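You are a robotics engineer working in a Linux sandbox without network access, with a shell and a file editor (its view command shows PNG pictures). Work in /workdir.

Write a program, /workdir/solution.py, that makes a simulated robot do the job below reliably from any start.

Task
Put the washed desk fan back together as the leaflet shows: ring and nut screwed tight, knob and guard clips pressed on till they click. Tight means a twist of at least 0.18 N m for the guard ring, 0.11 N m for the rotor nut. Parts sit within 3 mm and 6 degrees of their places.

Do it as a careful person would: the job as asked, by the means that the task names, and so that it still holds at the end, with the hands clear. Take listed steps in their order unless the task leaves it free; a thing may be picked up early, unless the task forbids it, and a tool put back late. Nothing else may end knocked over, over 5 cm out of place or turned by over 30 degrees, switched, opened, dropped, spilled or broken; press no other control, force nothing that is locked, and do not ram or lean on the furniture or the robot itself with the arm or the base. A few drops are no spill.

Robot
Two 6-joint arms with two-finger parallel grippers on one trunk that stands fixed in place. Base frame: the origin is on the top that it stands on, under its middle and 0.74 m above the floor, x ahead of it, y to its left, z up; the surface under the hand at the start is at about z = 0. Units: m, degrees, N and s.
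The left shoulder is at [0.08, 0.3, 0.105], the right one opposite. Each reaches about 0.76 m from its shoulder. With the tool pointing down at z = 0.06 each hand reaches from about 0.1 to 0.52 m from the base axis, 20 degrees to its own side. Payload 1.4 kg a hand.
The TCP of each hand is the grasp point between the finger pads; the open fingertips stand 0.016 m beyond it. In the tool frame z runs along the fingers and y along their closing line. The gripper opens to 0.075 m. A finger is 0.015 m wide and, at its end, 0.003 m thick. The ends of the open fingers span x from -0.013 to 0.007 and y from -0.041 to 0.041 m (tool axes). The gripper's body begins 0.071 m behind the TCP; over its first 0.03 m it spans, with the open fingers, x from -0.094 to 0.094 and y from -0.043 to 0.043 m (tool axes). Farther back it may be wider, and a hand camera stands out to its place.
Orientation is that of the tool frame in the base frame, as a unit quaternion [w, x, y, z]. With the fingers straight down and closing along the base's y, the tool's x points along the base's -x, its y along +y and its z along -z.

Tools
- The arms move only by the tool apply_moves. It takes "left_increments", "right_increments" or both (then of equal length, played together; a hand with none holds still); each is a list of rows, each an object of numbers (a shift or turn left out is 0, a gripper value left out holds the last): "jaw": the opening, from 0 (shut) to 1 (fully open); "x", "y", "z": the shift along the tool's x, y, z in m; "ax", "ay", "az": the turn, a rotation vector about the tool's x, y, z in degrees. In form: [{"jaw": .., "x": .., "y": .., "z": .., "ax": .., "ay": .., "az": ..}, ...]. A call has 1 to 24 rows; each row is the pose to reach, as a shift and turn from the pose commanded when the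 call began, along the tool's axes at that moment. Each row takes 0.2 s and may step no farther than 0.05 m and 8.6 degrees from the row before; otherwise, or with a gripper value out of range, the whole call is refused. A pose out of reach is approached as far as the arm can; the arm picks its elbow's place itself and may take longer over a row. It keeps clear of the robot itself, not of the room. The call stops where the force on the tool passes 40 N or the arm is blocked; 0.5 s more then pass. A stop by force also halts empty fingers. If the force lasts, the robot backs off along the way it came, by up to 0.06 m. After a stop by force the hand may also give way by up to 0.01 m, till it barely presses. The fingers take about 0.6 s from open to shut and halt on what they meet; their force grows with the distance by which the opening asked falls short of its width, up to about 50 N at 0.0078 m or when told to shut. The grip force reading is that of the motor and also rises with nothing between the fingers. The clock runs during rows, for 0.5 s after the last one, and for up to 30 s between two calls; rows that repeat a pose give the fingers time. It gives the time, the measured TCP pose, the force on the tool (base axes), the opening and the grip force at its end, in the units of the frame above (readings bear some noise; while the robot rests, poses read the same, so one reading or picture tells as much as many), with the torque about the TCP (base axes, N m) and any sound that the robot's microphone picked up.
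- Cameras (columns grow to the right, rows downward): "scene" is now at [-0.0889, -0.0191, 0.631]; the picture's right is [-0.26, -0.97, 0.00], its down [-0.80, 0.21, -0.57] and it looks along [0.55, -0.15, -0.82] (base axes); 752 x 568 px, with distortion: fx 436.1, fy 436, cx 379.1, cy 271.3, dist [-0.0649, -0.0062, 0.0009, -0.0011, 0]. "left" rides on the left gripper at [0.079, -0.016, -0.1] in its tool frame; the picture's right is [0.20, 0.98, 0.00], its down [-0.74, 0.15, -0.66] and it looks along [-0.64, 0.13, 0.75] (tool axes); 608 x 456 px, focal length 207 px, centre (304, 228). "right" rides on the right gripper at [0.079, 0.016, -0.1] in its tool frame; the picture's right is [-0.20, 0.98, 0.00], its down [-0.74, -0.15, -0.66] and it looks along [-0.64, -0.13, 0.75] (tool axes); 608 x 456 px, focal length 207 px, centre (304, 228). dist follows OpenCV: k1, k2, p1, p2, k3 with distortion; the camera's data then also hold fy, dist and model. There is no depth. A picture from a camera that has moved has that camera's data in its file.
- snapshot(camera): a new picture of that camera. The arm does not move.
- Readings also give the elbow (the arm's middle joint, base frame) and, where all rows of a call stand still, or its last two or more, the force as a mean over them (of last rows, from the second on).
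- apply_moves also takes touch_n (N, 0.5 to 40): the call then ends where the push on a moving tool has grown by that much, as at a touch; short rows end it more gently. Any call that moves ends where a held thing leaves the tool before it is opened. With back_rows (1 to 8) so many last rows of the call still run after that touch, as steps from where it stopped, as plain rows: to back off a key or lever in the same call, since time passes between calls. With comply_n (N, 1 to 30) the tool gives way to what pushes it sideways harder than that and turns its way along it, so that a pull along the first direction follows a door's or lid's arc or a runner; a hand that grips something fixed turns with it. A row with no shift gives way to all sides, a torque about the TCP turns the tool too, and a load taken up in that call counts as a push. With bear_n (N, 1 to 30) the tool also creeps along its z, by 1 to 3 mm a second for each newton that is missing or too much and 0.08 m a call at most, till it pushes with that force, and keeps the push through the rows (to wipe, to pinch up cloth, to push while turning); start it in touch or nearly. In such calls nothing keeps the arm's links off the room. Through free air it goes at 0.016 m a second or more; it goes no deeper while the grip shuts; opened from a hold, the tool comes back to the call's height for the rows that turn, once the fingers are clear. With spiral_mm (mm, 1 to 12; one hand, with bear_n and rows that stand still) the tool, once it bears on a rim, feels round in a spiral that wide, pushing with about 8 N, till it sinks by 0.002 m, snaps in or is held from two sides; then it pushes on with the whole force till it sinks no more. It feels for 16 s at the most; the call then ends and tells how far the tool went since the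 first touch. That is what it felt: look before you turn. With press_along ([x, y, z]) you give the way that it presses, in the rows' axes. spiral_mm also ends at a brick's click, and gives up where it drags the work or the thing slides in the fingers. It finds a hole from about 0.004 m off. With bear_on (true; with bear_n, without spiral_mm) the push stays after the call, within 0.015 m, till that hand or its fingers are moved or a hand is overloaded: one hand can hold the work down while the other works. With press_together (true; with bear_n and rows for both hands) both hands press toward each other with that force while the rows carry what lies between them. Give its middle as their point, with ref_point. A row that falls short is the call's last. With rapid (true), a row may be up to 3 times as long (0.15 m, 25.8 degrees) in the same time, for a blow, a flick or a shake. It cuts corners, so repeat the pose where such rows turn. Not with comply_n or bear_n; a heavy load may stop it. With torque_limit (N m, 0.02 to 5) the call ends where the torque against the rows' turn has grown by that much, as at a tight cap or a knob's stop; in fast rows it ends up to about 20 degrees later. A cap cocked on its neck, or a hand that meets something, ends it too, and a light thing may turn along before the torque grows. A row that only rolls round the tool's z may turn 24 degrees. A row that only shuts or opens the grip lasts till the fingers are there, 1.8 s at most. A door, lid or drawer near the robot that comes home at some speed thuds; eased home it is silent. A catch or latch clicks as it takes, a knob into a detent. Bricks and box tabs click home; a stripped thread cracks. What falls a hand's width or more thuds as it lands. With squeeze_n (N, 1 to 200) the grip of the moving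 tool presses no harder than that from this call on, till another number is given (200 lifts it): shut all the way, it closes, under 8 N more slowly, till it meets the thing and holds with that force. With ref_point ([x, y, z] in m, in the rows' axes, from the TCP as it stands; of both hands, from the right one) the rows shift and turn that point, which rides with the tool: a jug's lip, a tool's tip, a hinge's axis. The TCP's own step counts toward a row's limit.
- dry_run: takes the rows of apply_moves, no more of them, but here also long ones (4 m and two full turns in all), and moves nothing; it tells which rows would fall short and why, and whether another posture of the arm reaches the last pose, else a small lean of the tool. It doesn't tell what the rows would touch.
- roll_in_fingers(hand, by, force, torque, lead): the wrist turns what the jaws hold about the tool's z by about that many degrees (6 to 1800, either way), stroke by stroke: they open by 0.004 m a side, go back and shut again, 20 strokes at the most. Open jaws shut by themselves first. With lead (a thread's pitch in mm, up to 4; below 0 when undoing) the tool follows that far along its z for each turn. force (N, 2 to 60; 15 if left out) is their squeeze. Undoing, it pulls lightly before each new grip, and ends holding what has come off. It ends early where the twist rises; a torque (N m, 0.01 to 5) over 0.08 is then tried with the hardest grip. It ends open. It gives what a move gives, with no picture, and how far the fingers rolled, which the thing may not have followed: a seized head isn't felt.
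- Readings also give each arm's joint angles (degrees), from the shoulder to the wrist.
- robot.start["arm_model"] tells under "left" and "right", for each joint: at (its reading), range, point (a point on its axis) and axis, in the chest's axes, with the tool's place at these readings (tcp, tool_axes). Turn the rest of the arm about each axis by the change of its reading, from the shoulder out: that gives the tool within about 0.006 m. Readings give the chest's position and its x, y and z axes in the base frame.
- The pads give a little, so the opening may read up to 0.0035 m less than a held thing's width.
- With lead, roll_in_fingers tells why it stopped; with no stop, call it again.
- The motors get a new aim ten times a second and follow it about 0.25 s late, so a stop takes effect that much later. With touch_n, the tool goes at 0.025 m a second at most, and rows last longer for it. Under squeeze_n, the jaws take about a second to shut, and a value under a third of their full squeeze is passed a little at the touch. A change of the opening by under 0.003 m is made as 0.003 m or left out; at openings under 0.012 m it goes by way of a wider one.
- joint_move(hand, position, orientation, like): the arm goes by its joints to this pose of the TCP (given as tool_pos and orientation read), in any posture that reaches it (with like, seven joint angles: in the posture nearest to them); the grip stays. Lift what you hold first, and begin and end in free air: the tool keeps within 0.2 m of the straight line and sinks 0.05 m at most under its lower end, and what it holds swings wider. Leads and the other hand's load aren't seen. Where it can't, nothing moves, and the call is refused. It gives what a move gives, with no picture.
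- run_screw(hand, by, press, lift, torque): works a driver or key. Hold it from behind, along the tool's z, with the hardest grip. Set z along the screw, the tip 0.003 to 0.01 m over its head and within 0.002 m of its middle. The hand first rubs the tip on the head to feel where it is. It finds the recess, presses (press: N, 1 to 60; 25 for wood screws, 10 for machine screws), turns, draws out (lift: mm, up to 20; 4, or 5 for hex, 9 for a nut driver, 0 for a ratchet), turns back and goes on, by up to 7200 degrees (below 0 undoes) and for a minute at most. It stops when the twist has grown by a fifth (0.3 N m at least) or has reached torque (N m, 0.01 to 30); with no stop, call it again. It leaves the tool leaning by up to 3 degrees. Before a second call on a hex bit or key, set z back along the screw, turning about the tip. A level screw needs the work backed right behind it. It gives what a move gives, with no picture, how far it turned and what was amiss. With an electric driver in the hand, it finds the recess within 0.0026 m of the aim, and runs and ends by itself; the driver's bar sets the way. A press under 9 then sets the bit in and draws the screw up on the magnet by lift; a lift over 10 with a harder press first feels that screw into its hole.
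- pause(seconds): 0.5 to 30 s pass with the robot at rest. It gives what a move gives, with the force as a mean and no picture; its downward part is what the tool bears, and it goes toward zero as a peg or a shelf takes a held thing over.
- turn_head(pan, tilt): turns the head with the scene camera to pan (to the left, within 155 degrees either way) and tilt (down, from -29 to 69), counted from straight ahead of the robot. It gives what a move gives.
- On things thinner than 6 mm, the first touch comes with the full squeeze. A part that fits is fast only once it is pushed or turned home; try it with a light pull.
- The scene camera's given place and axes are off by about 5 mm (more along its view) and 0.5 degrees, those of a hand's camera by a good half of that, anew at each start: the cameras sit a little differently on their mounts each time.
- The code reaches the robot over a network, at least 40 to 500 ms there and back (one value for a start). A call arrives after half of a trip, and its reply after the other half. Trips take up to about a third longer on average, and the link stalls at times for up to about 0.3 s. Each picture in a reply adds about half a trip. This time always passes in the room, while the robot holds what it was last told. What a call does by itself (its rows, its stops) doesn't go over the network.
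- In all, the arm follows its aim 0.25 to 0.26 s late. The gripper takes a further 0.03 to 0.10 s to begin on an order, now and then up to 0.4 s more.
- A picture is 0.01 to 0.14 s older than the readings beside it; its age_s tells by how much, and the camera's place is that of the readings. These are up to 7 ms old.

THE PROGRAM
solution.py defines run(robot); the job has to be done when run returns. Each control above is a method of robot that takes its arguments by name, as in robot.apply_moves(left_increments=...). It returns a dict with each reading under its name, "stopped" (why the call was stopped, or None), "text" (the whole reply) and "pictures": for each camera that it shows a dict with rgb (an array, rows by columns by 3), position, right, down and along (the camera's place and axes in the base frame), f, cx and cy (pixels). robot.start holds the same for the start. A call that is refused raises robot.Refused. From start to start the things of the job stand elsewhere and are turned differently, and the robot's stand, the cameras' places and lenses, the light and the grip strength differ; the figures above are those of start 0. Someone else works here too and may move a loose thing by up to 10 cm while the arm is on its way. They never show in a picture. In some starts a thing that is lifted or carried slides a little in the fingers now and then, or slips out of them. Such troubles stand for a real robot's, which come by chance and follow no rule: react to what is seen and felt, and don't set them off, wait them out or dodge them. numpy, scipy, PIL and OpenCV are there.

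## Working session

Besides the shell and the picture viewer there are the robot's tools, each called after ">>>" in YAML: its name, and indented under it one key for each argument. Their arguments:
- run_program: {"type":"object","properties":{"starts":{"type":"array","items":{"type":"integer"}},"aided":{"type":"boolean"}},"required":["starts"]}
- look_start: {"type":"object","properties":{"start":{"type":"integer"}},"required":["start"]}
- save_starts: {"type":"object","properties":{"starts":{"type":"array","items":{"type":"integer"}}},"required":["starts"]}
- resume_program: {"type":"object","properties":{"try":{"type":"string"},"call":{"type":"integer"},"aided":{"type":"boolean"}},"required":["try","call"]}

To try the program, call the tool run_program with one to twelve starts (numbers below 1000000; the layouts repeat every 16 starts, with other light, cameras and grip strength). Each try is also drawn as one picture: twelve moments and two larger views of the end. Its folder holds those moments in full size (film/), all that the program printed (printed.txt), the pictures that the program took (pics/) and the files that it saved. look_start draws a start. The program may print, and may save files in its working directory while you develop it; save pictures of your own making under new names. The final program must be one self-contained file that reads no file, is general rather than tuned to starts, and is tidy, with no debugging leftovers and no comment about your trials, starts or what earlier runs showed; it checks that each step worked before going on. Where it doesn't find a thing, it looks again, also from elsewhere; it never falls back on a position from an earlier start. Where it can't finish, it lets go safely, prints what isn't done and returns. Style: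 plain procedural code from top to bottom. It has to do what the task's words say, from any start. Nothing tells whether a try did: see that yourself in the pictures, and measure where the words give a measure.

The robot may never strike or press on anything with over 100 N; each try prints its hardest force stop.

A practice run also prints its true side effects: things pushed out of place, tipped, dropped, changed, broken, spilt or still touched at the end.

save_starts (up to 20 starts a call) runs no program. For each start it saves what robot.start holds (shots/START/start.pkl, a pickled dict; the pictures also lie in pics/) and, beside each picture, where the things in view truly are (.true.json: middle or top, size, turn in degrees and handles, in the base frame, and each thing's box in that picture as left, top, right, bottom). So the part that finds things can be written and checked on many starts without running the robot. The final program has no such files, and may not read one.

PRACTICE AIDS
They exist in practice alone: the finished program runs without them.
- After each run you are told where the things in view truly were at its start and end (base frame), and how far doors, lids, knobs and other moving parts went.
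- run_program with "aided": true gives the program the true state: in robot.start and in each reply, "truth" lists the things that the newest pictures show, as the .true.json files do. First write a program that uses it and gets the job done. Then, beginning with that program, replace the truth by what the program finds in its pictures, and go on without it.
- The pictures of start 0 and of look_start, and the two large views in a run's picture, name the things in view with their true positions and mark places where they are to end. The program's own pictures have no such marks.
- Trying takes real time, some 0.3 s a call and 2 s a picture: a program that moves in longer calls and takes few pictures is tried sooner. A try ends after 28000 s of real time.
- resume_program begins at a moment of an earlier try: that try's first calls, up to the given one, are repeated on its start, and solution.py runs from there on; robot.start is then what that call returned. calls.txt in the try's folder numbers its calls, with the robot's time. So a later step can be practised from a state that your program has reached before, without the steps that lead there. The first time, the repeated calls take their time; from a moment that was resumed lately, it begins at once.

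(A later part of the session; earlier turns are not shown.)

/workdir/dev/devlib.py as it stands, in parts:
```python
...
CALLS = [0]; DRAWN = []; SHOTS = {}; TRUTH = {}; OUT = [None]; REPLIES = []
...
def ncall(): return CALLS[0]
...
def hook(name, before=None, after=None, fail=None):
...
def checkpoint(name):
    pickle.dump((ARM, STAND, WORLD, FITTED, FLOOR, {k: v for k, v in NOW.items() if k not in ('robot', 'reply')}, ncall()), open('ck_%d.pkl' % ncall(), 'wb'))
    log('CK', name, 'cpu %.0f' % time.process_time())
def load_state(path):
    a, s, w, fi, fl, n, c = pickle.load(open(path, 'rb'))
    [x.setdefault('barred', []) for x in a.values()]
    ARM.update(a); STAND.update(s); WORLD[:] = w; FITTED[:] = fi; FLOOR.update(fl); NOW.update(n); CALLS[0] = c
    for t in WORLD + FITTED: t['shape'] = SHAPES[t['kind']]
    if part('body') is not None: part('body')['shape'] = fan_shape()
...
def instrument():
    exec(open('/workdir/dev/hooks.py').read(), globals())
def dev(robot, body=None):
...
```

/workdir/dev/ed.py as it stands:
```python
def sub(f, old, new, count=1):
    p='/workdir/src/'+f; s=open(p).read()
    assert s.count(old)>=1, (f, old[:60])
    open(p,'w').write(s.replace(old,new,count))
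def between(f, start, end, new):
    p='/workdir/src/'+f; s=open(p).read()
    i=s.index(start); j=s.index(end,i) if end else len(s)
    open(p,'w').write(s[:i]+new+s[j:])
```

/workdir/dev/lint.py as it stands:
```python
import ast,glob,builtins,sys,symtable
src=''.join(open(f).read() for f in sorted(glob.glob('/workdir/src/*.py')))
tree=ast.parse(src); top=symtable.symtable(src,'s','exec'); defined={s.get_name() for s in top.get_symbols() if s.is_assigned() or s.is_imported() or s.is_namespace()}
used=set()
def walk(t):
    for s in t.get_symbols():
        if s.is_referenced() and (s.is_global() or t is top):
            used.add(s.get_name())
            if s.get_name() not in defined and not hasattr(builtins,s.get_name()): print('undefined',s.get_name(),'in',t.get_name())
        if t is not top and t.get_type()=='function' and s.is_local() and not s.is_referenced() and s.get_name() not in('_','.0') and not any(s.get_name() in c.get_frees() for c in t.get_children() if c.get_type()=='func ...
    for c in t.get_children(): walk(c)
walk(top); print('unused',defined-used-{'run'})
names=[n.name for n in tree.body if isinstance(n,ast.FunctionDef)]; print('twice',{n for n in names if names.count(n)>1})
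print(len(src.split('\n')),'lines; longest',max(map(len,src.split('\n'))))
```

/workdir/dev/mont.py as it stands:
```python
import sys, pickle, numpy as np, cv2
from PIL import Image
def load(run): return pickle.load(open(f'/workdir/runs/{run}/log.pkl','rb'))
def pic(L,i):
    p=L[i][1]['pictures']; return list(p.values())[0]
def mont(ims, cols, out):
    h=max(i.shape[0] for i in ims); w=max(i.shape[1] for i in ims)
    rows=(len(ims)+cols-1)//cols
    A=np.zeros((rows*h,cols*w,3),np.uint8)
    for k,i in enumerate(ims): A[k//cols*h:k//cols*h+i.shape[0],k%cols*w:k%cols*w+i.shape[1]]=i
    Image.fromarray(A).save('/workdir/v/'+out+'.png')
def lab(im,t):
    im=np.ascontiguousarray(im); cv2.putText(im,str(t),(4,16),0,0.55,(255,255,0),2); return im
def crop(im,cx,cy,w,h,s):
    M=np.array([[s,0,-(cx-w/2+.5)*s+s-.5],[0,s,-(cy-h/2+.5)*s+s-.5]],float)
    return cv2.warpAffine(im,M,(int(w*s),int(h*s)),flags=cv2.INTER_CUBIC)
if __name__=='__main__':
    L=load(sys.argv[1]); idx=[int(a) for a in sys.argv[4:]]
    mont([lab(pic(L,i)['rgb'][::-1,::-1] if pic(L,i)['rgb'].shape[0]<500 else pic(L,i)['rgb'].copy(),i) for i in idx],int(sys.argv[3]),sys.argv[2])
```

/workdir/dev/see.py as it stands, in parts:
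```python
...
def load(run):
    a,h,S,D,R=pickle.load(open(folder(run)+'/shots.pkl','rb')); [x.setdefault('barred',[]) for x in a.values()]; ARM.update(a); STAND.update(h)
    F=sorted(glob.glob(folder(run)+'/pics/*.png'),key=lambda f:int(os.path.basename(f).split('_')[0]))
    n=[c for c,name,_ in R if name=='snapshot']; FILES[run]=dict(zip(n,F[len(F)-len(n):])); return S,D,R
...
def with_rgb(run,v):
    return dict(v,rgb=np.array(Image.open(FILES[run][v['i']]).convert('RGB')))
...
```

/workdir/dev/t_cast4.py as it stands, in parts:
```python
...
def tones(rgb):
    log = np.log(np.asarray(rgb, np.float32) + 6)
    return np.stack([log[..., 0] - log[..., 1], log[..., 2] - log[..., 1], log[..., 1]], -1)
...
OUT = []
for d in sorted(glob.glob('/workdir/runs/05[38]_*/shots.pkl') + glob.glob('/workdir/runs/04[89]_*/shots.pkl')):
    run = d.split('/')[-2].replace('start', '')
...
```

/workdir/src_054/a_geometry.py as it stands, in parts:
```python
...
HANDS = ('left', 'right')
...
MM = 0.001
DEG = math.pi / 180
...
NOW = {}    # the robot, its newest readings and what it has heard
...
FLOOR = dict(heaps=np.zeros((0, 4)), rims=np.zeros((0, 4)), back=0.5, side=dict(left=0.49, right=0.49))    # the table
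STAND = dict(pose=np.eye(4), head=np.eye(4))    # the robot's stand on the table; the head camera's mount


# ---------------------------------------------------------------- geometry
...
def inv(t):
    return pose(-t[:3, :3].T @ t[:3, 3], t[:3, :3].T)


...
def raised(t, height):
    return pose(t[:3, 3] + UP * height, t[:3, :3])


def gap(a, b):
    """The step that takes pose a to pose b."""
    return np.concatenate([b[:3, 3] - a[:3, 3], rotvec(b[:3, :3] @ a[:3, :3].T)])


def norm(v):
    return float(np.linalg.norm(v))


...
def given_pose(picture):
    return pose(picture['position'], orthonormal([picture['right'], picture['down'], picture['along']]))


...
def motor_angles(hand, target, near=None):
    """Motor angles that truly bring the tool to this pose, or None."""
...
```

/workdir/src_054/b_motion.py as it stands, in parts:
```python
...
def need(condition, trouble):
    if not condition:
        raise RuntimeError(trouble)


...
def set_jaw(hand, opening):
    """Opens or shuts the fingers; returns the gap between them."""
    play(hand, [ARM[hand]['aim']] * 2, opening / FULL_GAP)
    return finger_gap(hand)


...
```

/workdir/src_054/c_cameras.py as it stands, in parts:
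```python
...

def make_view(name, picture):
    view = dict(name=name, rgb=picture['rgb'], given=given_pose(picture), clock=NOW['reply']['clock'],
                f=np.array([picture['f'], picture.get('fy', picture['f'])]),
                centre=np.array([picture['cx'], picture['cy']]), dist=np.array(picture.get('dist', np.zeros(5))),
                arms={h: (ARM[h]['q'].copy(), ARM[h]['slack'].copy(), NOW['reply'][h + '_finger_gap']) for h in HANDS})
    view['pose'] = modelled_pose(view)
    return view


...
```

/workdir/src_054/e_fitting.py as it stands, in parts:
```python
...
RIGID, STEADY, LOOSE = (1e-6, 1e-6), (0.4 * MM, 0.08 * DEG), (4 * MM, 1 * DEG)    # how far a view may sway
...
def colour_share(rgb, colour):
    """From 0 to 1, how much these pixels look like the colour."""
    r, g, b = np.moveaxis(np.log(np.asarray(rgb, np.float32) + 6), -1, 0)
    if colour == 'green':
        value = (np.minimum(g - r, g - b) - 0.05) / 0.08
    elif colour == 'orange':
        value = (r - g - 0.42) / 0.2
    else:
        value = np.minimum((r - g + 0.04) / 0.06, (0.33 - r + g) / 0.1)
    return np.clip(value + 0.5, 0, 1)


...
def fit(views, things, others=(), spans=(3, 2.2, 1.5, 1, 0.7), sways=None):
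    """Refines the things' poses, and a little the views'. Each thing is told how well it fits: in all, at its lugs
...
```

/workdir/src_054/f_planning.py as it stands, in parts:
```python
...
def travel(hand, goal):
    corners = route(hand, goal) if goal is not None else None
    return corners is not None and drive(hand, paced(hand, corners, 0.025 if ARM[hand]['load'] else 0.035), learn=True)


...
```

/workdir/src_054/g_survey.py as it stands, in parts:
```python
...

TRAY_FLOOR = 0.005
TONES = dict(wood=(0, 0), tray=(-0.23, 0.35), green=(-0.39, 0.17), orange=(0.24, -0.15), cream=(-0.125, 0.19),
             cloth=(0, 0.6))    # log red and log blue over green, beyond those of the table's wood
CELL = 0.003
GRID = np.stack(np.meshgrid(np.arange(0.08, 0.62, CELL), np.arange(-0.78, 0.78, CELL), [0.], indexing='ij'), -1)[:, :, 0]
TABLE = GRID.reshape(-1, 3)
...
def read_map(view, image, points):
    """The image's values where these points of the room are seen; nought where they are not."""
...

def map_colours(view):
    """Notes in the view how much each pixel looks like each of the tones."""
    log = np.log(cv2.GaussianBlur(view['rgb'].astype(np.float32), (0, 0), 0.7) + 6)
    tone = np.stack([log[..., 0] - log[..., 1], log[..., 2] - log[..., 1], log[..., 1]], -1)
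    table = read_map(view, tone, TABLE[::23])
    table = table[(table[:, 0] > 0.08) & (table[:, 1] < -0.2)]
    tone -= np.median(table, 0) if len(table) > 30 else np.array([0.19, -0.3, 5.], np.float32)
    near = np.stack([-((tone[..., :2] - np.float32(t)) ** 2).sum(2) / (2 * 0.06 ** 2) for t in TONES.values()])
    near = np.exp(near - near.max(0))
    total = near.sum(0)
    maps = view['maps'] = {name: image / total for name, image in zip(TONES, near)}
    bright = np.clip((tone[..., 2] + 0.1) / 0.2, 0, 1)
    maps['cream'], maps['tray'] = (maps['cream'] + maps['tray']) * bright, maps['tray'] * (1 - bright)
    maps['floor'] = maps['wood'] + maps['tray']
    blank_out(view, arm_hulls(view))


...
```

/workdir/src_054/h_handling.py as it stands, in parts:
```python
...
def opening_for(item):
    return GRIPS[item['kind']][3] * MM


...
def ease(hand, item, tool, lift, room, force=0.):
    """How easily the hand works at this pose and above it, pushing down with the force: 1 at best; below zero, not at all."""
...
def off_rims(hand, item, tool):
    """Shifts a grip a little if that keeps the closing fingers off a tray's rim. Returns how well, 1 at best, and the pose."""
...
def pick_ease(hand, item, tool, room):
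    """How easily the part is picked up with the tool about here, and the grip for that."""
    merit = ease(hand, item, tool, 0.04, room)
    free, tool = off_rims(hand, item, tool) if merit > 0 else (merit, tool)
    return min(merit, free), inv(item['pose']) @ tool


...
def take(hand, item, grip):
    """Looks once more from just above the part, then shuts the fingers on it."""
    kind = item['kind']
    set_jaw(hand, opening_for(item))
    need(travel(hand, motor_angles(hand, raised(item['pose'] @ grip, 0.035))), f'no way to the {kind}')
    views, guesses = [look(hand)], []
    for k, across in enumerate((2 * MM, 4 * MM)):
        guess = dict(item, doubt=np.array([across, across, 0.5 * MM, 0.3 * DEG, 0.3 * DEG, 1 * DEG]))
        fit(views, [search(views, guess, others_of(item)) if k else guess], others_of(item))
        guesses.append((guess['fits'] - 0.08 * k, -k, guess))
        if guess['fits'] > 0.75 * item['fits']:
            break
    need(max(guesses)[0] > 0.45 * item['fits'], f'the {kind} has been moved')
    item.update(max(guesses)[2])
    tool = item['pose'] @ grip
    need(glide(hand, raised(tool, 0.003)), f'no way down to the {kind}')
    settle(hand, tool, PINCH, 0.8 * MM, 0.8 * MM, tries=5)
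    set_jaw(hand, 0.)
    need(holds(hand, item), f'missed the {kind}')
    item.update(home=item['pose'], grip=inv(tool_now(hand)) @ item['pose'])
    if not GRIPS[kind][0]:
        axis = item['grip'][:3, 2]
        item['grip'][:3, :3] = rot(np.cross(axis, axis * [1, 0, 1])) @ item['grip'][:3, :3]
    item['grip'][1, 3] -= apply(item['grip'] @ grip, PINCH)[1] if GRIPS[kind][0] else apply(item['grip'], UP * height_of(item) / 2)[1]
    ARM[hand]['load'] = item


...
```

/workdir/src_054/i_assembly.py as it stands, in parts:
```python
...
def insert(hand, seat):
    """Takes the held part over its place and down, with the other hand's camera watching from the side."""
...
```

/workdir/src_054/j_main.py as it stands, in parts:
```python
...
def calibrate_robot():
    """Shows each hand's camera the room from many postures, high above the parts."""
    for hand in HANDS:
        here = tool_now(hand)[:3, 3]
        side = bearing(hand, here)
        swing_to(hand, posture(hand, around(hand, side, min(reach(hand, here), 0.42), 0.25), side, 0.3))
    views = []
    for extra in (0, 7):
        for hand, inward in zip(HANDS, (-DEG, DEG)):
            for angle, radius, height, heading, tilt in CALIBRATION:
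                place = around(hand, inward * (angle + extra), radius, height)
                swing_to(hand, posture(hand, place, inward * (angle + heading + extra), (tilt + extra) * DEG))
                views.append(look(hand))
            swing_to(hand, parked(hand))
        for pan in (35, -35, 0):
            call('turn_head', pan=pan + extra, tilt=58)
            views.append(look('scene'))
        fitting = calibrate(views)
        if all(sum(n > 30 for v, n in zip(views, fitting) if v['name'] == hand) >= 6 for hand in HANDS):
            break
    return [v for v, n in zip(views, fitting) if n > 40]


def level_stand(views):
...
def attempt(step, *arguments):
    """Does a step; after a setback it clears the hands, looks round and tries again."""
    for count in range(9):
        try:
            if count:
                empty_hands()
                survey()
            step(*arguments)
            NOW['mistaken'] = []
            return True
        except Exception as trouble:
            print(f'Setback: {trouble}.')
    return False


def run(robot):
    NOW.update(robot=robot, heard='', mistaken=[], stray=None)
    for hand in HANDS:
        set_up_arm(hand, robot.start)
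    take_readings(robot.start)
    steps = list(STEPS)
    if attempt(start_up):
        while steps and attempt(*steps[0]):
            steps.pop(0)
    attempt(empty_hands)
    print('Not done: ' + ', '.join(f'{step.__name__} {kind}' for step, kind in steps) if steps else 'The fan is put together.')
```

```bash
cd /workdir && cat dev/ed.py && python - <<'E'
import sys; sys.path.insert(0, 'dev')
from ed import *
sub('a_geometry', """STAND = dict(pose=np.eye(4), head=np.eye(4))    # the robot's stand on the table; the head camera's mount
""", """STAND = dict(pose=np.eye(4), head=np.eye(4))    # the robot's stand on the table; the head camera's mount
GAINS = {name: np.ones(3) for name in (*HANDS, 'scene')}    # per camera: what takes the cast out of its colours
""")
sub('c_cameras', """def make_view(name, picture):
    view = dict(name=name, rgb=picture['rgb'], given=given_pose(picture), clock=NOW['reply']['clock'],
""", """def tinted(rgb, gains):
    return np.uint8(np.minimum(rgb * np.float32(gains) + 0.5, 255))


def make_view(name, picture):
    view = dict(name=name, rgb=tinted(picture['rgb'], GAINS[name]), given=given_pose(picture), clock=NOW['reply']['clock'],
""")
sub('e_fitting', '''    """From 0 to 1, how much these pixels look like the colour."""
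    r, g, b = np.moveaxis(np.log(np.asarray(rgb, np.float32) + 6), -1, 0)
    if colour == 'green':
        value = (np.minimum(g - r, g - b) - 0.05) / 0.08
''', '''    """From 0 to 1, how much these pixels look like the colour. Green is told in a way that warm shade does not change."""
    r, g, b = np.moveaxis(np.log(np.asarray(rgb, np.float32) + 6), -1, 0)
    if colour == 'green':
        value = (g - r + 0.68 * (g - b) - 0.17) / 0.1
''')
sub('g_survey', """TRAY_FLOOR = 0.005
TONES = dict(wood=(0, 0), tray=(-0.23, 0.35), green=(-0.39, 0.17), orange=(0.24, -0.15), cream=(-0.125, 0.19),
             cloth=(0, 0.6))    # log red and log blue over green, beyond those of the table's wood
""", """TRAY_FLOOR = 0.005
WOOD = np.float32([0.19, -0.31, 5.])    # the table's tone: log red and log blue over green, and log green
TONES = dict(wood=(0, 0), tray=(-0.23, 0.35), green=(-0.39, 0.17), orange=(0.24, -0.15), cream=(-0.125, 0.19),
             cloth=(0, 0.6))    # beyond the wood's
""")
sub('g_survey', '''def map_colours(view):
    """Notes in the view how much each pixel looks like each of the tones."""
    log = np.log(cv2.GaussianBlur(view['rgb'].astype(np.float32), (0, 0), 0.7) + 6)
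    tone = np.stack([log[..., 0] - log[..., 1], log[..., 2] - log[..., 1], log[..., 1]], -1)
    table = read_map(view, tone, TABLE[::23])
    table = table[(table[:, 0] > 0.08) & (table[:, 1] < -0.2)]
    tone -= np.median(table, 0) if len(table) > 30 else np.array([0.19, -0.3, 5.], np.float32)
''', '''def tones_of(view):
    """The tone of each pixel, and that of the table's wood in this view."""
    log = np.log(cv2.GaussianBlur(view['rgb'].astype(np.float32), (0, 0), 0.7) + 6)
    tone = np.stack([log[..., 0] - log[..., 1], log[..., 2] - log[..., 1], log[..., 1]], -1)
    table = read_map(view, tone, TABLE[::23])
    table = table[(table[:, 0] > 0.08) & (table[:, 1] < -0.2)]
    return tone, np.median(table, 0) if len(table) > 30 else WOOD


def balance_colours(views):
    """Sets each camera's gains, in two steps, so that the wood has its usual colour."""
    for name in 2 * list(GAINS):
        own = [view for view in views if view['name'] == name]
        red, blue, _ = WOOD - np.median([tones_of(view)[1] for view in own], 0)
        GAINS[name] *= np.exp([red, 0, blue])
        for view in own:
            view['rgb'] = tinted(view['rgb'], np.exp([red, 0, blue]))


def map_colours(view):
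    """Notes in the view how much each pixel looks like each of the tones."""
    tone = np.subtract(*tones_of(view))
''')
sub('j_main', """            break
    return [v for v, n in zip(views, fitting) if n > 40]
""", """            break
    balance_colours(views)
    return [v for v, n in zip(views, fitting) if n > 40]
""")
sub('h_handling', '''    """How easily the part is picked up with the tool about here, and the grip for that."""
    merit = ease(hand, item, tool, 0.04, room)
    free, tool = off_rims(hand, item, tool) if merit > 0 else (merit, tool)
    return min(merit, free), inv(item['pose']) @ tool
''', '''    """How easily the part is picked up with the tool about here, and the grip for that. A way that came to nothing
    counts less."""
    merit = ease(hand, item, tool, 0.04, room)
    free, tool = off_rims(hand, item, tool) if merit > 0 else (merit, tool)
    tries = sum(h == hand and norm(gap(t, tool) / np.repeat([0.03, 35 * DEG], 3)) < 1 for h, t in NOW['tried'])
    return min(merit, free) * 0.8 ** min(tries, 4), inv(item['pose']) @ tool
''')
sub('h_handling', """    kind = item['kind']
    set_jaw(hand, opening_for(item))
    need(travel(hand, motor_angles(hand, raised(item['pose'] @ grip, 0.035)))""", """    kind = item['kind']
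    NOW['tried'].append((hand, item['pose'] @ grip))
    set_jaw(hand, opening_for(item))
    need(travel(hand, motor_angles(hand, raised(item['pose'] @ grip, 0.035)))""")
sub('j_main', "            NOW['mistaken'] = []\n", "            NOW.update(mistaken=[], tried=[])\n")
sub('j_main', "heard='', mistaken=[], stray=None)", "heard='', mistaken=[], tried=[], stray=None)")
E
python dev/lint.py | grep -v "unused local"; grep -n "'clock'\]\|\['clock'" src/*.py
```

```text
def sub(f, old, new, count=1):
    p='/workdir/src/'+f; s=open(p).read()
    assert s.count(old)>=1, (f, old[:60])
    open(p,'w').write(s.replace(old,new,count))
def between(f, start, end, new):
    p='/workdir/src/'+f; s=open(p).read()
    i=s.index(start); j=s.index(end,i) if end else len(s)
    open(p,'w').write(s[:i]+new+s[j:])
unused {'blade'}
twice set()
2305 lines; longest 140
src/c_cameras.py:6:    view = dict(name=name, rgb=picture['rgb'], given=given_pose(picture), clock=NOW['reply']['clock'],Traceback (most recent call last):
  File "<stdin>", line 3, in <module>
  File "/workdir/dev/ed.py", line 2, in sub
    p='/workdir/src/'+f; s=open(p).read()
                           ~~~~^^^
FileNotFoundError: [Errno 2] No such file or directory: '/workdir/src/a_geometry'
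```

```bash
cd /workdir && python - <<'E'
import sys; sys.path.insert(0, 'dev')
import ed
def sub(f, a, b): ed.sub(f + '.py', a, b)
sub('a_geometry', """STAND = dict(pose=np.eye(4), head=np.eye(4))    # the robot's stand on the table; the head camera's mount
""", """STAND = dict(pose=np.eye(4), head=np.eye(4))    # the robot's stand on the table; the head camera's mount
GAINS = {name: np.ones(3) for name in (*HANDS, 'scene')}    # per camera: what takes the cast out of its colours
""")
sub('c_cameras', """def make_view(name, picture):
    view = dict(name=name, rgb=picture['rgb'], given=given_pose(picture), clock=NOW['reply']['clock'],
""", """def tinted(rgb, gains):
    return np.uint8(np.minimum(rgb * np.float32(gains) + 0.5, 255))


def make_view(name, picture):
    view = dict(name=name, rgb=tinted(picture['rgb'], GAINS[name]), given=given_pose(picture),
""")
sub('e_fitting', '''    """From 0 to 1, how much these pixels look like the colour."""
    r, g, b = np.moveaxis(np.log(np.asarray(rgb, np.float32) + 6), -1, 0)
    if colour == 'green':
        value = (np.minimum(g - r, g - b) - 0.05) / 0.08
''', '''    """From 0 to 1, how much these pixels look like the colour. Green is told in a way that warm shade does not change."""
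    r, g, b = np.moveaxis(np.log(np.asarray(rgb, np.float32) + 6), -1, 0)
    if colour == 'green':
        value = (g - r + 0.68 * (g - b) - 0.17) / 0.1
''')
sub('g_survey', """TRAY_FLOOR = 0.005
TONES = dict(wood=(0, 0), tray=(-0.23, 0.35), green=(-0.39, 0.17), orange=(0.24, -0.15), cream=(-0.125, 0.19),
             cloth=(0, 0.6))    # log red and log blue over green, beyond those of the table's wood
""", """TRAY_FLOOR = 0.005
WOOD = np.float32([0.19, -0.31, 5.])    # the table's tone: log red and log blue over green, and log green
TONES = dict(wood=(0, 0), tray=(-0.23, 0.35), green=(-0.39, 0.17), orange=(0.24, -0.15), cream=(-0.125, 0.19),
             cloth=(0, 0.6))    # beyond the wood's
""")
sub('g_survey', '''def map_colours(view):
    """Notes in the view how much each pixel looks like each of the tones."""
    log = np.log(cv2.GaussianBlur(view['rgb'].astype(np.float32), (0, 0), 0.7) + 6)
    tone = np.stack([log[..., 0] - log[..., 1], log[..., 2] - log[..., 1], log[..., 1]], -1)
    table = read_map(view, tone, TABLE[::23])
    table = table[(table[:, 0] > 0.08) & (table[:, 1] < -0.2)]
    tone -= np.median(table, 0) if len(table) > 30 else np.array([0.19, -0.3, 5.], np.float32)
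''', '''def tones_of(view):
    """The tone of each pixel, and that of the table's wood in this view."""
    log = np.log(cv2.GaussianBlur(view['rgb'].astype(np.float32), (0, 0), 0.7) + 6)
    tone = np.stack([log[..., 0] - log[..., 1], log[..., 2] - log[..., 1], log[..., 1]], -1)
    table = read_map(view, tone, TABLE[::23])
    table = table[(table[:, 0] > 0.08) & (table[:, 1] < -0.2)]
    return tone, np.median(table, 0) if len(table) > 30 else WOOD


def balance_colours(views):
    """Sets each camera's gains, in two steps, so that the wood has its usual colour."""
    for name in 2 * list(GAINS):
        own = [view for view in views if view['name'] == name]
        red, blue, _ = WOOD - np.median([tones_of(view)[1] for view in own], 0)
        GAINS[name] *= np.exp([red, 0, blue])
        for view in own:
            view['rgb'] = tinted(view['rgb'], np.exp([red, 0, blue]))


def map_colours(view):
    """Notes in the view how much each pixel looks like each of the tones."""
    tone = np.subtract(*tones_of(view))
''')
sub('j_main', """            break
    return [v for v, n in zip(views, fitting) if n > 40]
""", """            break
    balance_colours(views)
    return [v for v, n in zip(views, fitting) if n > 40]
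""")
sub('h_handling', '''    """How easily the part is picked up with the tool about here, and the grip for that."""
    merit = ease(hand, item, tool, 0.04, room)
    free, tool = off_rims(hand, item, tool) if merit > 0 else (merit, tool)
    return min(merit, free), inv(item['pose']) @ tool
''', '''    """How easily the part is picked up with the tool about here, and the grip for that. A way that came to nothing
    counts less."""
    merit = ease(hand, item, tool, 0.04, room)
    free, tool = off_rims(hand, item, tool) if merit > 0 else (merit, tool)
    tries = sum(h == hand and norm(gap(t, tool) / np.repeat([0.03, 35 * DEG], 3)) < 1 for h, t in NOW['tried'])
    return min(merit, free) * 0.8 ** min(tries, 4), inv(item['pose']) @ tool
''')
sub('h_handling', """    kind = item['kind']
    set_jaw(hand, opening_for(item))
    need(travel(hand, motor_angles(hand, raised(item['pose'] @ grip, 0.035)))""", """    kind = item['kind']
    NOW['tried'].append((hand, item['pose'] @ grip))
    set_jaw(hand, opening_for(item))
    need(travel(hand, motor_angles(hand, raised(item['pose'] @ grip, 0.035)))""")
sub('j_main', "            NOW['mistaken'] = []\n", "            NOW.update(mistaken=[], tried=[])\n")
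sub('j_main', "heard='', mistaken=[], stray=None)", "heard='', mistaken=[], tried=[], stray=None)")
E
python dev/lint.py | grep -v "unused local"
cat > dev/t_cast6.py <<'E'
# old (raw, old green) against new (balanced, new green): refit from a disturbed pose
import sys; sys.path.insert(0,'/workdir/dev')
from see import *
import devlib
new_share = devlib.colour_share
def old_share(rgb, colour):
    if colour != 'green': return new_share(rgb, colour)
    r, g, b = np.moveaxis(np.log(np.asarray(rgb, np.float32) + 6), -1, 0)
    return np.clip((np.minimum(g - r, g - b) - 0.05) / 0.08 + 0.5, 0, 1)
ALL = {}
for run in sys.argv[1:]:
    S, D, R = load(run)
    for n in GAINS: GAINS[n][:] = 1
    balance_colours([with_rgb(run, v) for k, v in S.items() if k < 45]); print(run, GAINS, flush=True)
    best = {}
    for k, (vs, t, o) in enumerate(D):
        key = vs[0]['i'], t[0]['kind']
        if key not in best or t[0]['fits'] > D[best[key]][1][0]['fits']: best[key] = k
    res = {}
    for k in best.values():
        vs, t, o = D[k]
        if t[0]['fits'] < 0.08 or t[0]['shape']['folds'] and k % 3: continue
        out = []
        for bal in (0, 1):
            devlib.colour_share = new_share if bal else old_share
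            V = [with_rgb(run, v) for v in vs]
            if bal:
                for v in V: v['rgb'] = tinted(v['rgb'], GAINS[v['name']])
            T = [dict(x, doubt=np.array([1 * MM] * 3 + [1 * DEG] * 3)) for x in t]
            fit(V, T, o, spans=(1.5, 1, 0.7), sways=[RIGID] * len(V)); out.append(T[0])
        row = [out[0]['fits'], out[1]['fits'], norm(gap(out[0]['pose'], out[1]['pose'])[:3]) / MM]
        res.setdefault((t[0]['kind'], vs[0]['name']), []).append(row); ALL.setdefault(t[0]['kind'], []).append(row)
    for key, r in res.items():
        if key[0] == 'clip': print('  ', key, len(r), 'old new shift: median', np.median(r, 0), 'p10', np.percentile(r, 10, 0), flush=True)
for key, r in ALL.items(): print(key, len(r), 'old new shift: median', np.median(r, 0), 'p10', np.percentile(r, 10, 0), 'p95', np.percentile(r, 95, 0))
E
OMP_NUM_THREADS=1 python dev/t_cast6.py 058_265 058_285 049_186 049_174 058_271 049_180 058_287 2>&1 | tail -40
```

```text
unused {'blade'}
twice set()
2330 lines; longest 140
058_265 {'left': array([1.01, 1.  , 1.04]), 'right': array([0.88, 1.  , 1.1 ]), 'scene': array([0.99, 1.  , 1.02])}
   ('clip', 'left') 10 old new shift: median [0.72 0.76 0.05] p10 [0.65 0.7  0.02]
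   ('clip', 'right') 18 old new shift: median [0.34 0.7  0.16] p10 [0.13 0.6  0.07]
058_285 {'left': array([0.99, 1.  , 1.  ]), 'right': array([0.98, 1.  , 1.05]), 'scene': array([1.  , 1.  , 1.02])}
   ('clip', 'right') 17 old new shift: median [0.8  0.82 0.11] p10 [0.73 0.77 0.04]
   ('clip', 'left') 24 old new shift: median [0.84 0.86 0.06] p10 [0.64 0.76 0.03]
049_186 {'left': array([0.95, 1.  , 1.05]), 'right': array([1.02, 1.  , 1.03]), 'scene': array([0.99, 1.  , 1.02])}
   ('clip', 'left') 21 old new shift: median [0.7  0.75 0.1 ] p10 [0.52 0.65 0.02]
   ('clip', 'right') 24 old new shift: median [0.81 0.82 0.05] p10 [0.73 0.74 0.02]
049_174 {'left': array([1.  , 1.  , 1.02]), 'right': array([0.96, 1.  , 1.03]), 'scene': array([0.98, 1.  , 1.01])}
   ('clip', 'right') 17 old new shift: median [0.84 0.86 0.05] p10 [0.66 0.79 0.02]
   ('clip', 'left') 17 old new shift: median [0.81 0.85 0.09] p10 [0.65 0.76 0.02]
058_271 {'left': array([0.98, 1.  , 1.03]), 'right': array([0.96, 1.  , 1.03]), 'scene': array([0.97, 1.  , 1.03])}
   ('clip', 'right') 15 old new shift: median [0.79 0.8  0.06] p10 [0.73 0.75 0.02]
   ('clip', 'left') 14 old new shift: median [0.68 0.69 0.08] p10 [0.59 0.55 0.03]
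049_180 {'left': array([1.03, 1.  , 0.98]), 'right': array([1.  , 1.  , 0.99]), 'scene': array([1.06, 1.  , 0.95])}
   ('clip', 'right') 12 old new shift: median [0.84 0.85 0.05] p10 [0.75 0.76 0.03]
   ('clip', 'left') 19 old new shift: median [0.88 0.87 0.04] p10 [0.74 0.74 0.02]
058_287 {'left': array([1.  , 1.  , 0.95]), 'right': array([1.  , 1.  , 0.93]), 'scene': array([1.01, 1.  , 0.94])}
   ('clip', 'left') 8 old new shift: median [0.82 0.82 0.03] p10 [0.75 0.76 0.02]
   ('clip', 'right') 22 old new shift: median [0.85 0.85 0.04] p10 [0.71 0.69 0.02]
body 165 old new shift: median [0.75 0.75 0.04] p10 [0.63 0.63 0.01] p95 [0.86 0.88 0.34]
knob 82 old new shift: median [0.8  0.8  0.02] p10 [0.68 0.69 0.  ] p95 [0.93 0.93 0.14]
rear guard 30 old new shift: median [0.68 0.68 0.  ] p10 [0.56 0.55 0.  ] p95 [0.84 0.84 0.01]
ring 73 old new shift: median [0.83 0.83 0.02] p10 [0.76 0.76 0.01] p95 [0.95 0.95 0.09]
rotor 16 old new shift: median [0.66 0.68 0.05] p10 [0.61 0.61 0.03] p95 [0.86 0.85 0.15]
nut 66 old new shift: median [0.94 0.94 0.04] p10 [0.81 0.8  0.01] p95 [1.   1.   0.28]
front guard 21 old new shift: median [0.64 0.65 0.01] p10 [0.48 0.49 0.  ] p95 [0.9  0.9  0.05]
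clip 238 old new shift: median [0.79 0.82 0.06] p10 [0.59 0.68 0.02] p95 [0.95 0.95 0.3 ]
```

```bash
cd /workdir && cat > dev/t_cast7.py <<'E'
import sys; sys.path.insert(0,'/workdir/dev')
from see import *
for run in sys.argv[1:]:
    S, D, R = load(run); base = None
    for cast in ((1, 1, 1), (1.18, 1, 0.85), (0.85, 1, 1.15), (0.9, 1, 0.9), (1.1, 1, 1.1), (0.86, 1, 1), (1, 1, 1.15), (0.8, 1, 1.22)):
        for n in GAINS: GAINS[n][:] = 1
        V = [with_rgb(run, v) for k, v in S.items() if k < 45]
        for v in V: v['rgb'] = tinted(v['rgb'], cast)
        balance_colours(V); G = np.array(list(GAINS.values())) * cast
        base = G if base is None else base
        print(run, cast, 'left over', (G / base - 1)[:, [0, 2]].ravel(), flush=True)
E
OMP_NUM_THREADS=1 python dev/t_cast7.py 058_281 049_180
python - <<'E'
p='/workdir/dev/devlib.py'; s=open(p).read()
s=s.replace("{k: v for k, v in NOW.items() if k not in ('robot', 'reply')}, ncall())","{k: v for k, v in dict(NOW, gains=GAINS).items() if k not in ('robot', 'reply')}, ncall())")
s=s.replace("NOW.update(n); CALLS[0] = c","GAINS.update(n.pop('gains', {})); NOW.update(n); NOW.setdefault('tried', []); CALLS[0] = c")
open(p,'w').write(s)
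open('/workdir/dev/hooks.py','a').write("hook('balance_colours', after=lambda r, v: log('gains', GAINS))\n")
E
```

```text
058_281 (1, 1, 1) left over [0. 0. 0. 0. 0. 0.]
058_281 (1.18, 1, 0.85) left over [ 0.03 -0.07  0.01 -0.02  0.   -0.  ]
058_281 (0.85, 1, 1.15) left over [-0.16  0.16 -0.16  0.16 -0.    0.01]
058_281 (0.9, 1, 0.9) left over [ 0. -0. -0.  0. -0.  0.]
058_281 (1.1, 1, 1.1) left over [-0. -0. -0.  0. -0.  0.]
058_281 (0.86, 1, 1) left over [-0.15  0.01 -0.15  0.01 -0.    0.01]
058_281 (1, 1, 1.15) left over [-0.    0.   -0.02  0.16 -0.    0.01]
058_281 (0.8, 1, 1.22) left over [-0.21  0.23 -0.21  0.23 -0.19  0.23]
049_180 (1, 1, 1) left over [0. 0. 0. 0. 0. 0.]
049_180 (1.18, 1, 0.85) left over [ 0.07 -0.12  0.05 -0.08  0.   -0.01]
049_180 (0.85, 1, 1.15) left over [-0.17  0.17 -0.15  0.16 -0.2   0.21]
049_180 (0.9, 1, 0.9) left over [-0.    0.   -0.    0.   -0.15 -0.05]
049_180 (1.1, 1, 1.1) left over [-0.    0.   -0.    0.   -0.    0.01]
049_180 (0.86, 1, 1) left over [-0.17  0.02 -0.14  0.01 -0.19  0.06]
049_180 (1, 1, 1.15) left over [-0.03  0.17 -0.    0.01 -0.06  0.21]
049_180 (0.8, 1, 1.22) left over [-0.22  0.25 -0.2   0.24 -0.25  0.29]
```

```bash
cd /workdir && cat > dev/t_cast8.py <<'E'
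import sys; sys.path.insert(0,'/workdir/dev')
from see import *
res = {}
for d in sorted(glob.glob('/workdir/runs/05[38]_*/shots.pkl') + glob.glob('/workdir/runs/049_*/shots.pkl')):
    run = d.split('/')[-2].replace('start', '')
    try: S, D, R = load(run)
    except Exception as e: continue
    for name in GAINS:
        V = [with_rgb(run, v) for k, v in S.items() if k < 45 and v['name'] == name]
        T = [tones_of(v) for v in V]; w = np.median([t[1] for t in T], 0)
        table = np.vstack([read_map(v, t[0], TABLE[::23]) for v, t in zip(V, T)]); table = table[table[:, 2] > 0]
        for bright in (0, 0.15, 0.3, 0.5):
            for pct in (60, 70, 80):
                warmth = table @ [1, -1, bright]
                res.setdefault((bright, pct), []).append(np.median(table[warmth > np.percentile(warmth, pct)], 0) - w)
for k, r in res.items(): print(k, 'mean', np.mean(r, 0) * 100, 'sd', np.std(r, 0) * 100, 'max', np.abs(r).max(0) * 100)
E
OMP_NUM_THREADS=1 python dev/t_cast8.py
```

```text
(0, 60) mean [-0.1   0.21 -1.68] sd [0.61 1.06 2.92] max [ 3.77  5.04 10.83]
(0, 70) mean [ 0.39 -0.83  0.21] sd [0.6  1.02 1.78] max [4.47 6.6  8.35]
(0, 80) mean [ 0.89 -1.89 -1.13] sd [0.61 1.02 2.43] max [5.06 7.8  8.85]
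(0.15, 60) mean [-0.11  0.22 -0.91] sd [0.61 1.06 2.22] max [3.76 5.03 8.53]
(0.15, 70) mean [ 0.35 -0.81  1.03] sd [0.59 1.02 1.63] max [4.46 6.59 8.75]
(0.15, 80) mean [ 0.8  -1.83  0.7 ] sd [0.6  1.02 2.3 ] max [ 4.94  7.72 10.62]
(0.3, 60) mean [-0.13  0.24  0.89] sd [0.61 1.07 1.64] max [3.75 5.01 8.13]
(0.3, 70) mean [ 0.29 -0.71  1.91] sd [0.59 1.01 1.68] max [4.46 6.58 9.98]
(0.3, 80) mean [ 0.64 -1.54  2.52] sd [0.58 1.01 2.23] max [ 4.72  7.43 11.75]
(0.5, 60) mean [-0.16  0.29  2.38] sd [0.61 1.07 1.72] max [ 3.7   4.95 10.66]
(0.5, 70) mean [ 0.21 -0.54  2.7 ] sd [0.59 1.   1.88] max [ 4.38  6.48 11.37]
(0.5, 80) mean [ 0.44 -1.07  4.19] sd [0.59 1.03 2.01] max [ 4.61  7.18 12.05]
```

```bash
cd /workdir && python - <<'E'
import sys; sys.path.insert(0, 'dev')
import ed
ed.between('g_survey.py', 'def tones_of(view):', "    near = np.stack([-((tone[..., :2]", '''def tones_of(view):
    """The tone of each pixel, and that of the points of the table that are in view."""
    log = np.log(cv2.GaussianBlur(view['rgb'].astype(np.float32), (0, 0), 0.7) + 6)
    tone = np.stack([log[..., 0] - log[..., 1], log[..., 2] - log[..., 1], log[..., 1]], -1)
    table = read_map(view, tone, TABLE[::23])
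    return tone, table[table[:, 2] > 0]


def balance_colours(views):
    """Sets each camera's gains so that the wood, the warmest and brightest of what covers the table, has its usual colour."""
    for name in GAINS:
        own = [view for view in views if view['name'] == name]
        table = np.vstack([tones_of(view)[1] for view in own])
        warmth = table @ [1, -1, 0.3]
        gains = np.exp([1.1, 0, 1.1] * (WOOD - np.median(table[warmth > np.percentile(warmth, 65)], 0))[[0, 2, 1]])
        GAINS[name] *= gains
        for view in own:
            view['rgb'] = tinted(view['rgb'], gains)


def map_colours(view):
    """Notes in the view how much each pixel looks like each of the tones."""
    tone, table = tones_of(view)
    wood = table[(table[:, 0] > 0.08) & (table[:, 1] < -0.2)]
    tone -= np.median(wood, 0) if len(wood) > 30 else WOOD
''')
ed.sub('g_survey.py', """        gains = np.exp([1.1, 0, 1.1] * (WOOD - np.median(table[warmth > np.percentile(warmth, 65)], 0))[[0, 2, 1]])
""", """        red, blue, _ = WOOD - np.median(table[warmth > np.percentile(warmth, 65)], 0)
        gains = np.exp([1.1 * red, 0, 1.1 * blue])
""")
E
OMP_NUM_THREADS=1 python dev/t_cast7.py 058_281 049_180;  OMP_NUM_THREADS=1 python dev/t_cast6.py 058_265 058_285 | head -6; python dev/lint.py | grep -v "unused local"; cp dev/stub.py solution.py
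```

```text
058_281 (1, 1, 1) left over [0. 0. 0. 0. 0. 0.]
058_281 (1.18, 1, 0.85) left over [-0.01  0.01 -0.01  0.01 -0.01  0.01]
058_281 (0.85, 1, 1.15) left over [ 0.01 -0.01  0.01 -0.01  0.01 -0.01]
058_281 (0.9, 1, 0.9) left over [0.01 0.   0.01 0.   0.01 0.  ]
058_281 (1.1, 1, 1.1) left over [-0.01 -0.   -0.01 -0.   -0.01 -0.01]
058_281 (0.86, 1, 1) left over [0.01 0.   0.01 0.   0.01 0.  ]
058_281 (1, 1, 1.15) left over [-0.   -0.01  0.   -0.01 -0.   -0.01]
058_281 (0.8, 1, 1.22) left over [ 0.01 -0.01  0.01 -0.01  0.01 -0.01]
049_180 (1, 1, 1) left over [0. 0. 0. 0. 0. 0.]
049_180 (1.18, 1, 0.85) left over [-0.01  0.01 -0.01  0.01 -0.01  0.01]
049_180 (0.85, 1, 1.15) left over [ 0.01 -0.01  0.01 -0.01  0.01 -0.01]
049_180 (0.9, 1, 0.9) left over [0.01 0.   0.01 0.   0.01 0.  ]
049_180 (1.1, 1, 1.1) left over [-0.01 -0.01 -0.01 -0.01 -0.01 -0.01]
049_180 (0.86, 1, 1) left over [0.01 0.   0.01 0.   0.01 0.  ]
049_180 (1, 1, 1.15) left over [ 0.   -0.01 -0.   -0.01 -0.   -0.01]
049_180 (0.8, 1, 1.22) left over [ 0.01 -0.01  0.01 -0.01  0.01 -0.01]
058_265 {'left': array([1.01, 1.  , 1.04]), 'right': array([0.87, 1.  , 1.12]), 'scene': array([0.99, 1.  , 1.03])}
   ('clip', 'left') 10 old new shift: median [0.72 0.77 0.05] p10 [0.65 0.71 0.02]
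   ('clip', 'right') 18 old new shift: median [0.34 0.7  0.14] p10 [0.13 0.59 0.06]
058_285 {'left': array([0.94, 1.  , 1.07]), 'right': array([0.98, 1.  , 1.05]), 'scene': array([1.  , 1.  , 1.03])}
   ('clip', 'right') 17 old new shift: median [0.8  0.85 0.11] p10 [0.73 0.77 0.05]
   ('clip', 'left') 24 old new shift: median [0.84 0.85 0.06] p10 [0.64 0.77 0.02]
unused {'blade'}
twice set()
2334 lines; longest 140Exception ignored on flushing sys.stdout:
BrokenPipeError: [Errno 32] Broken pipe
```

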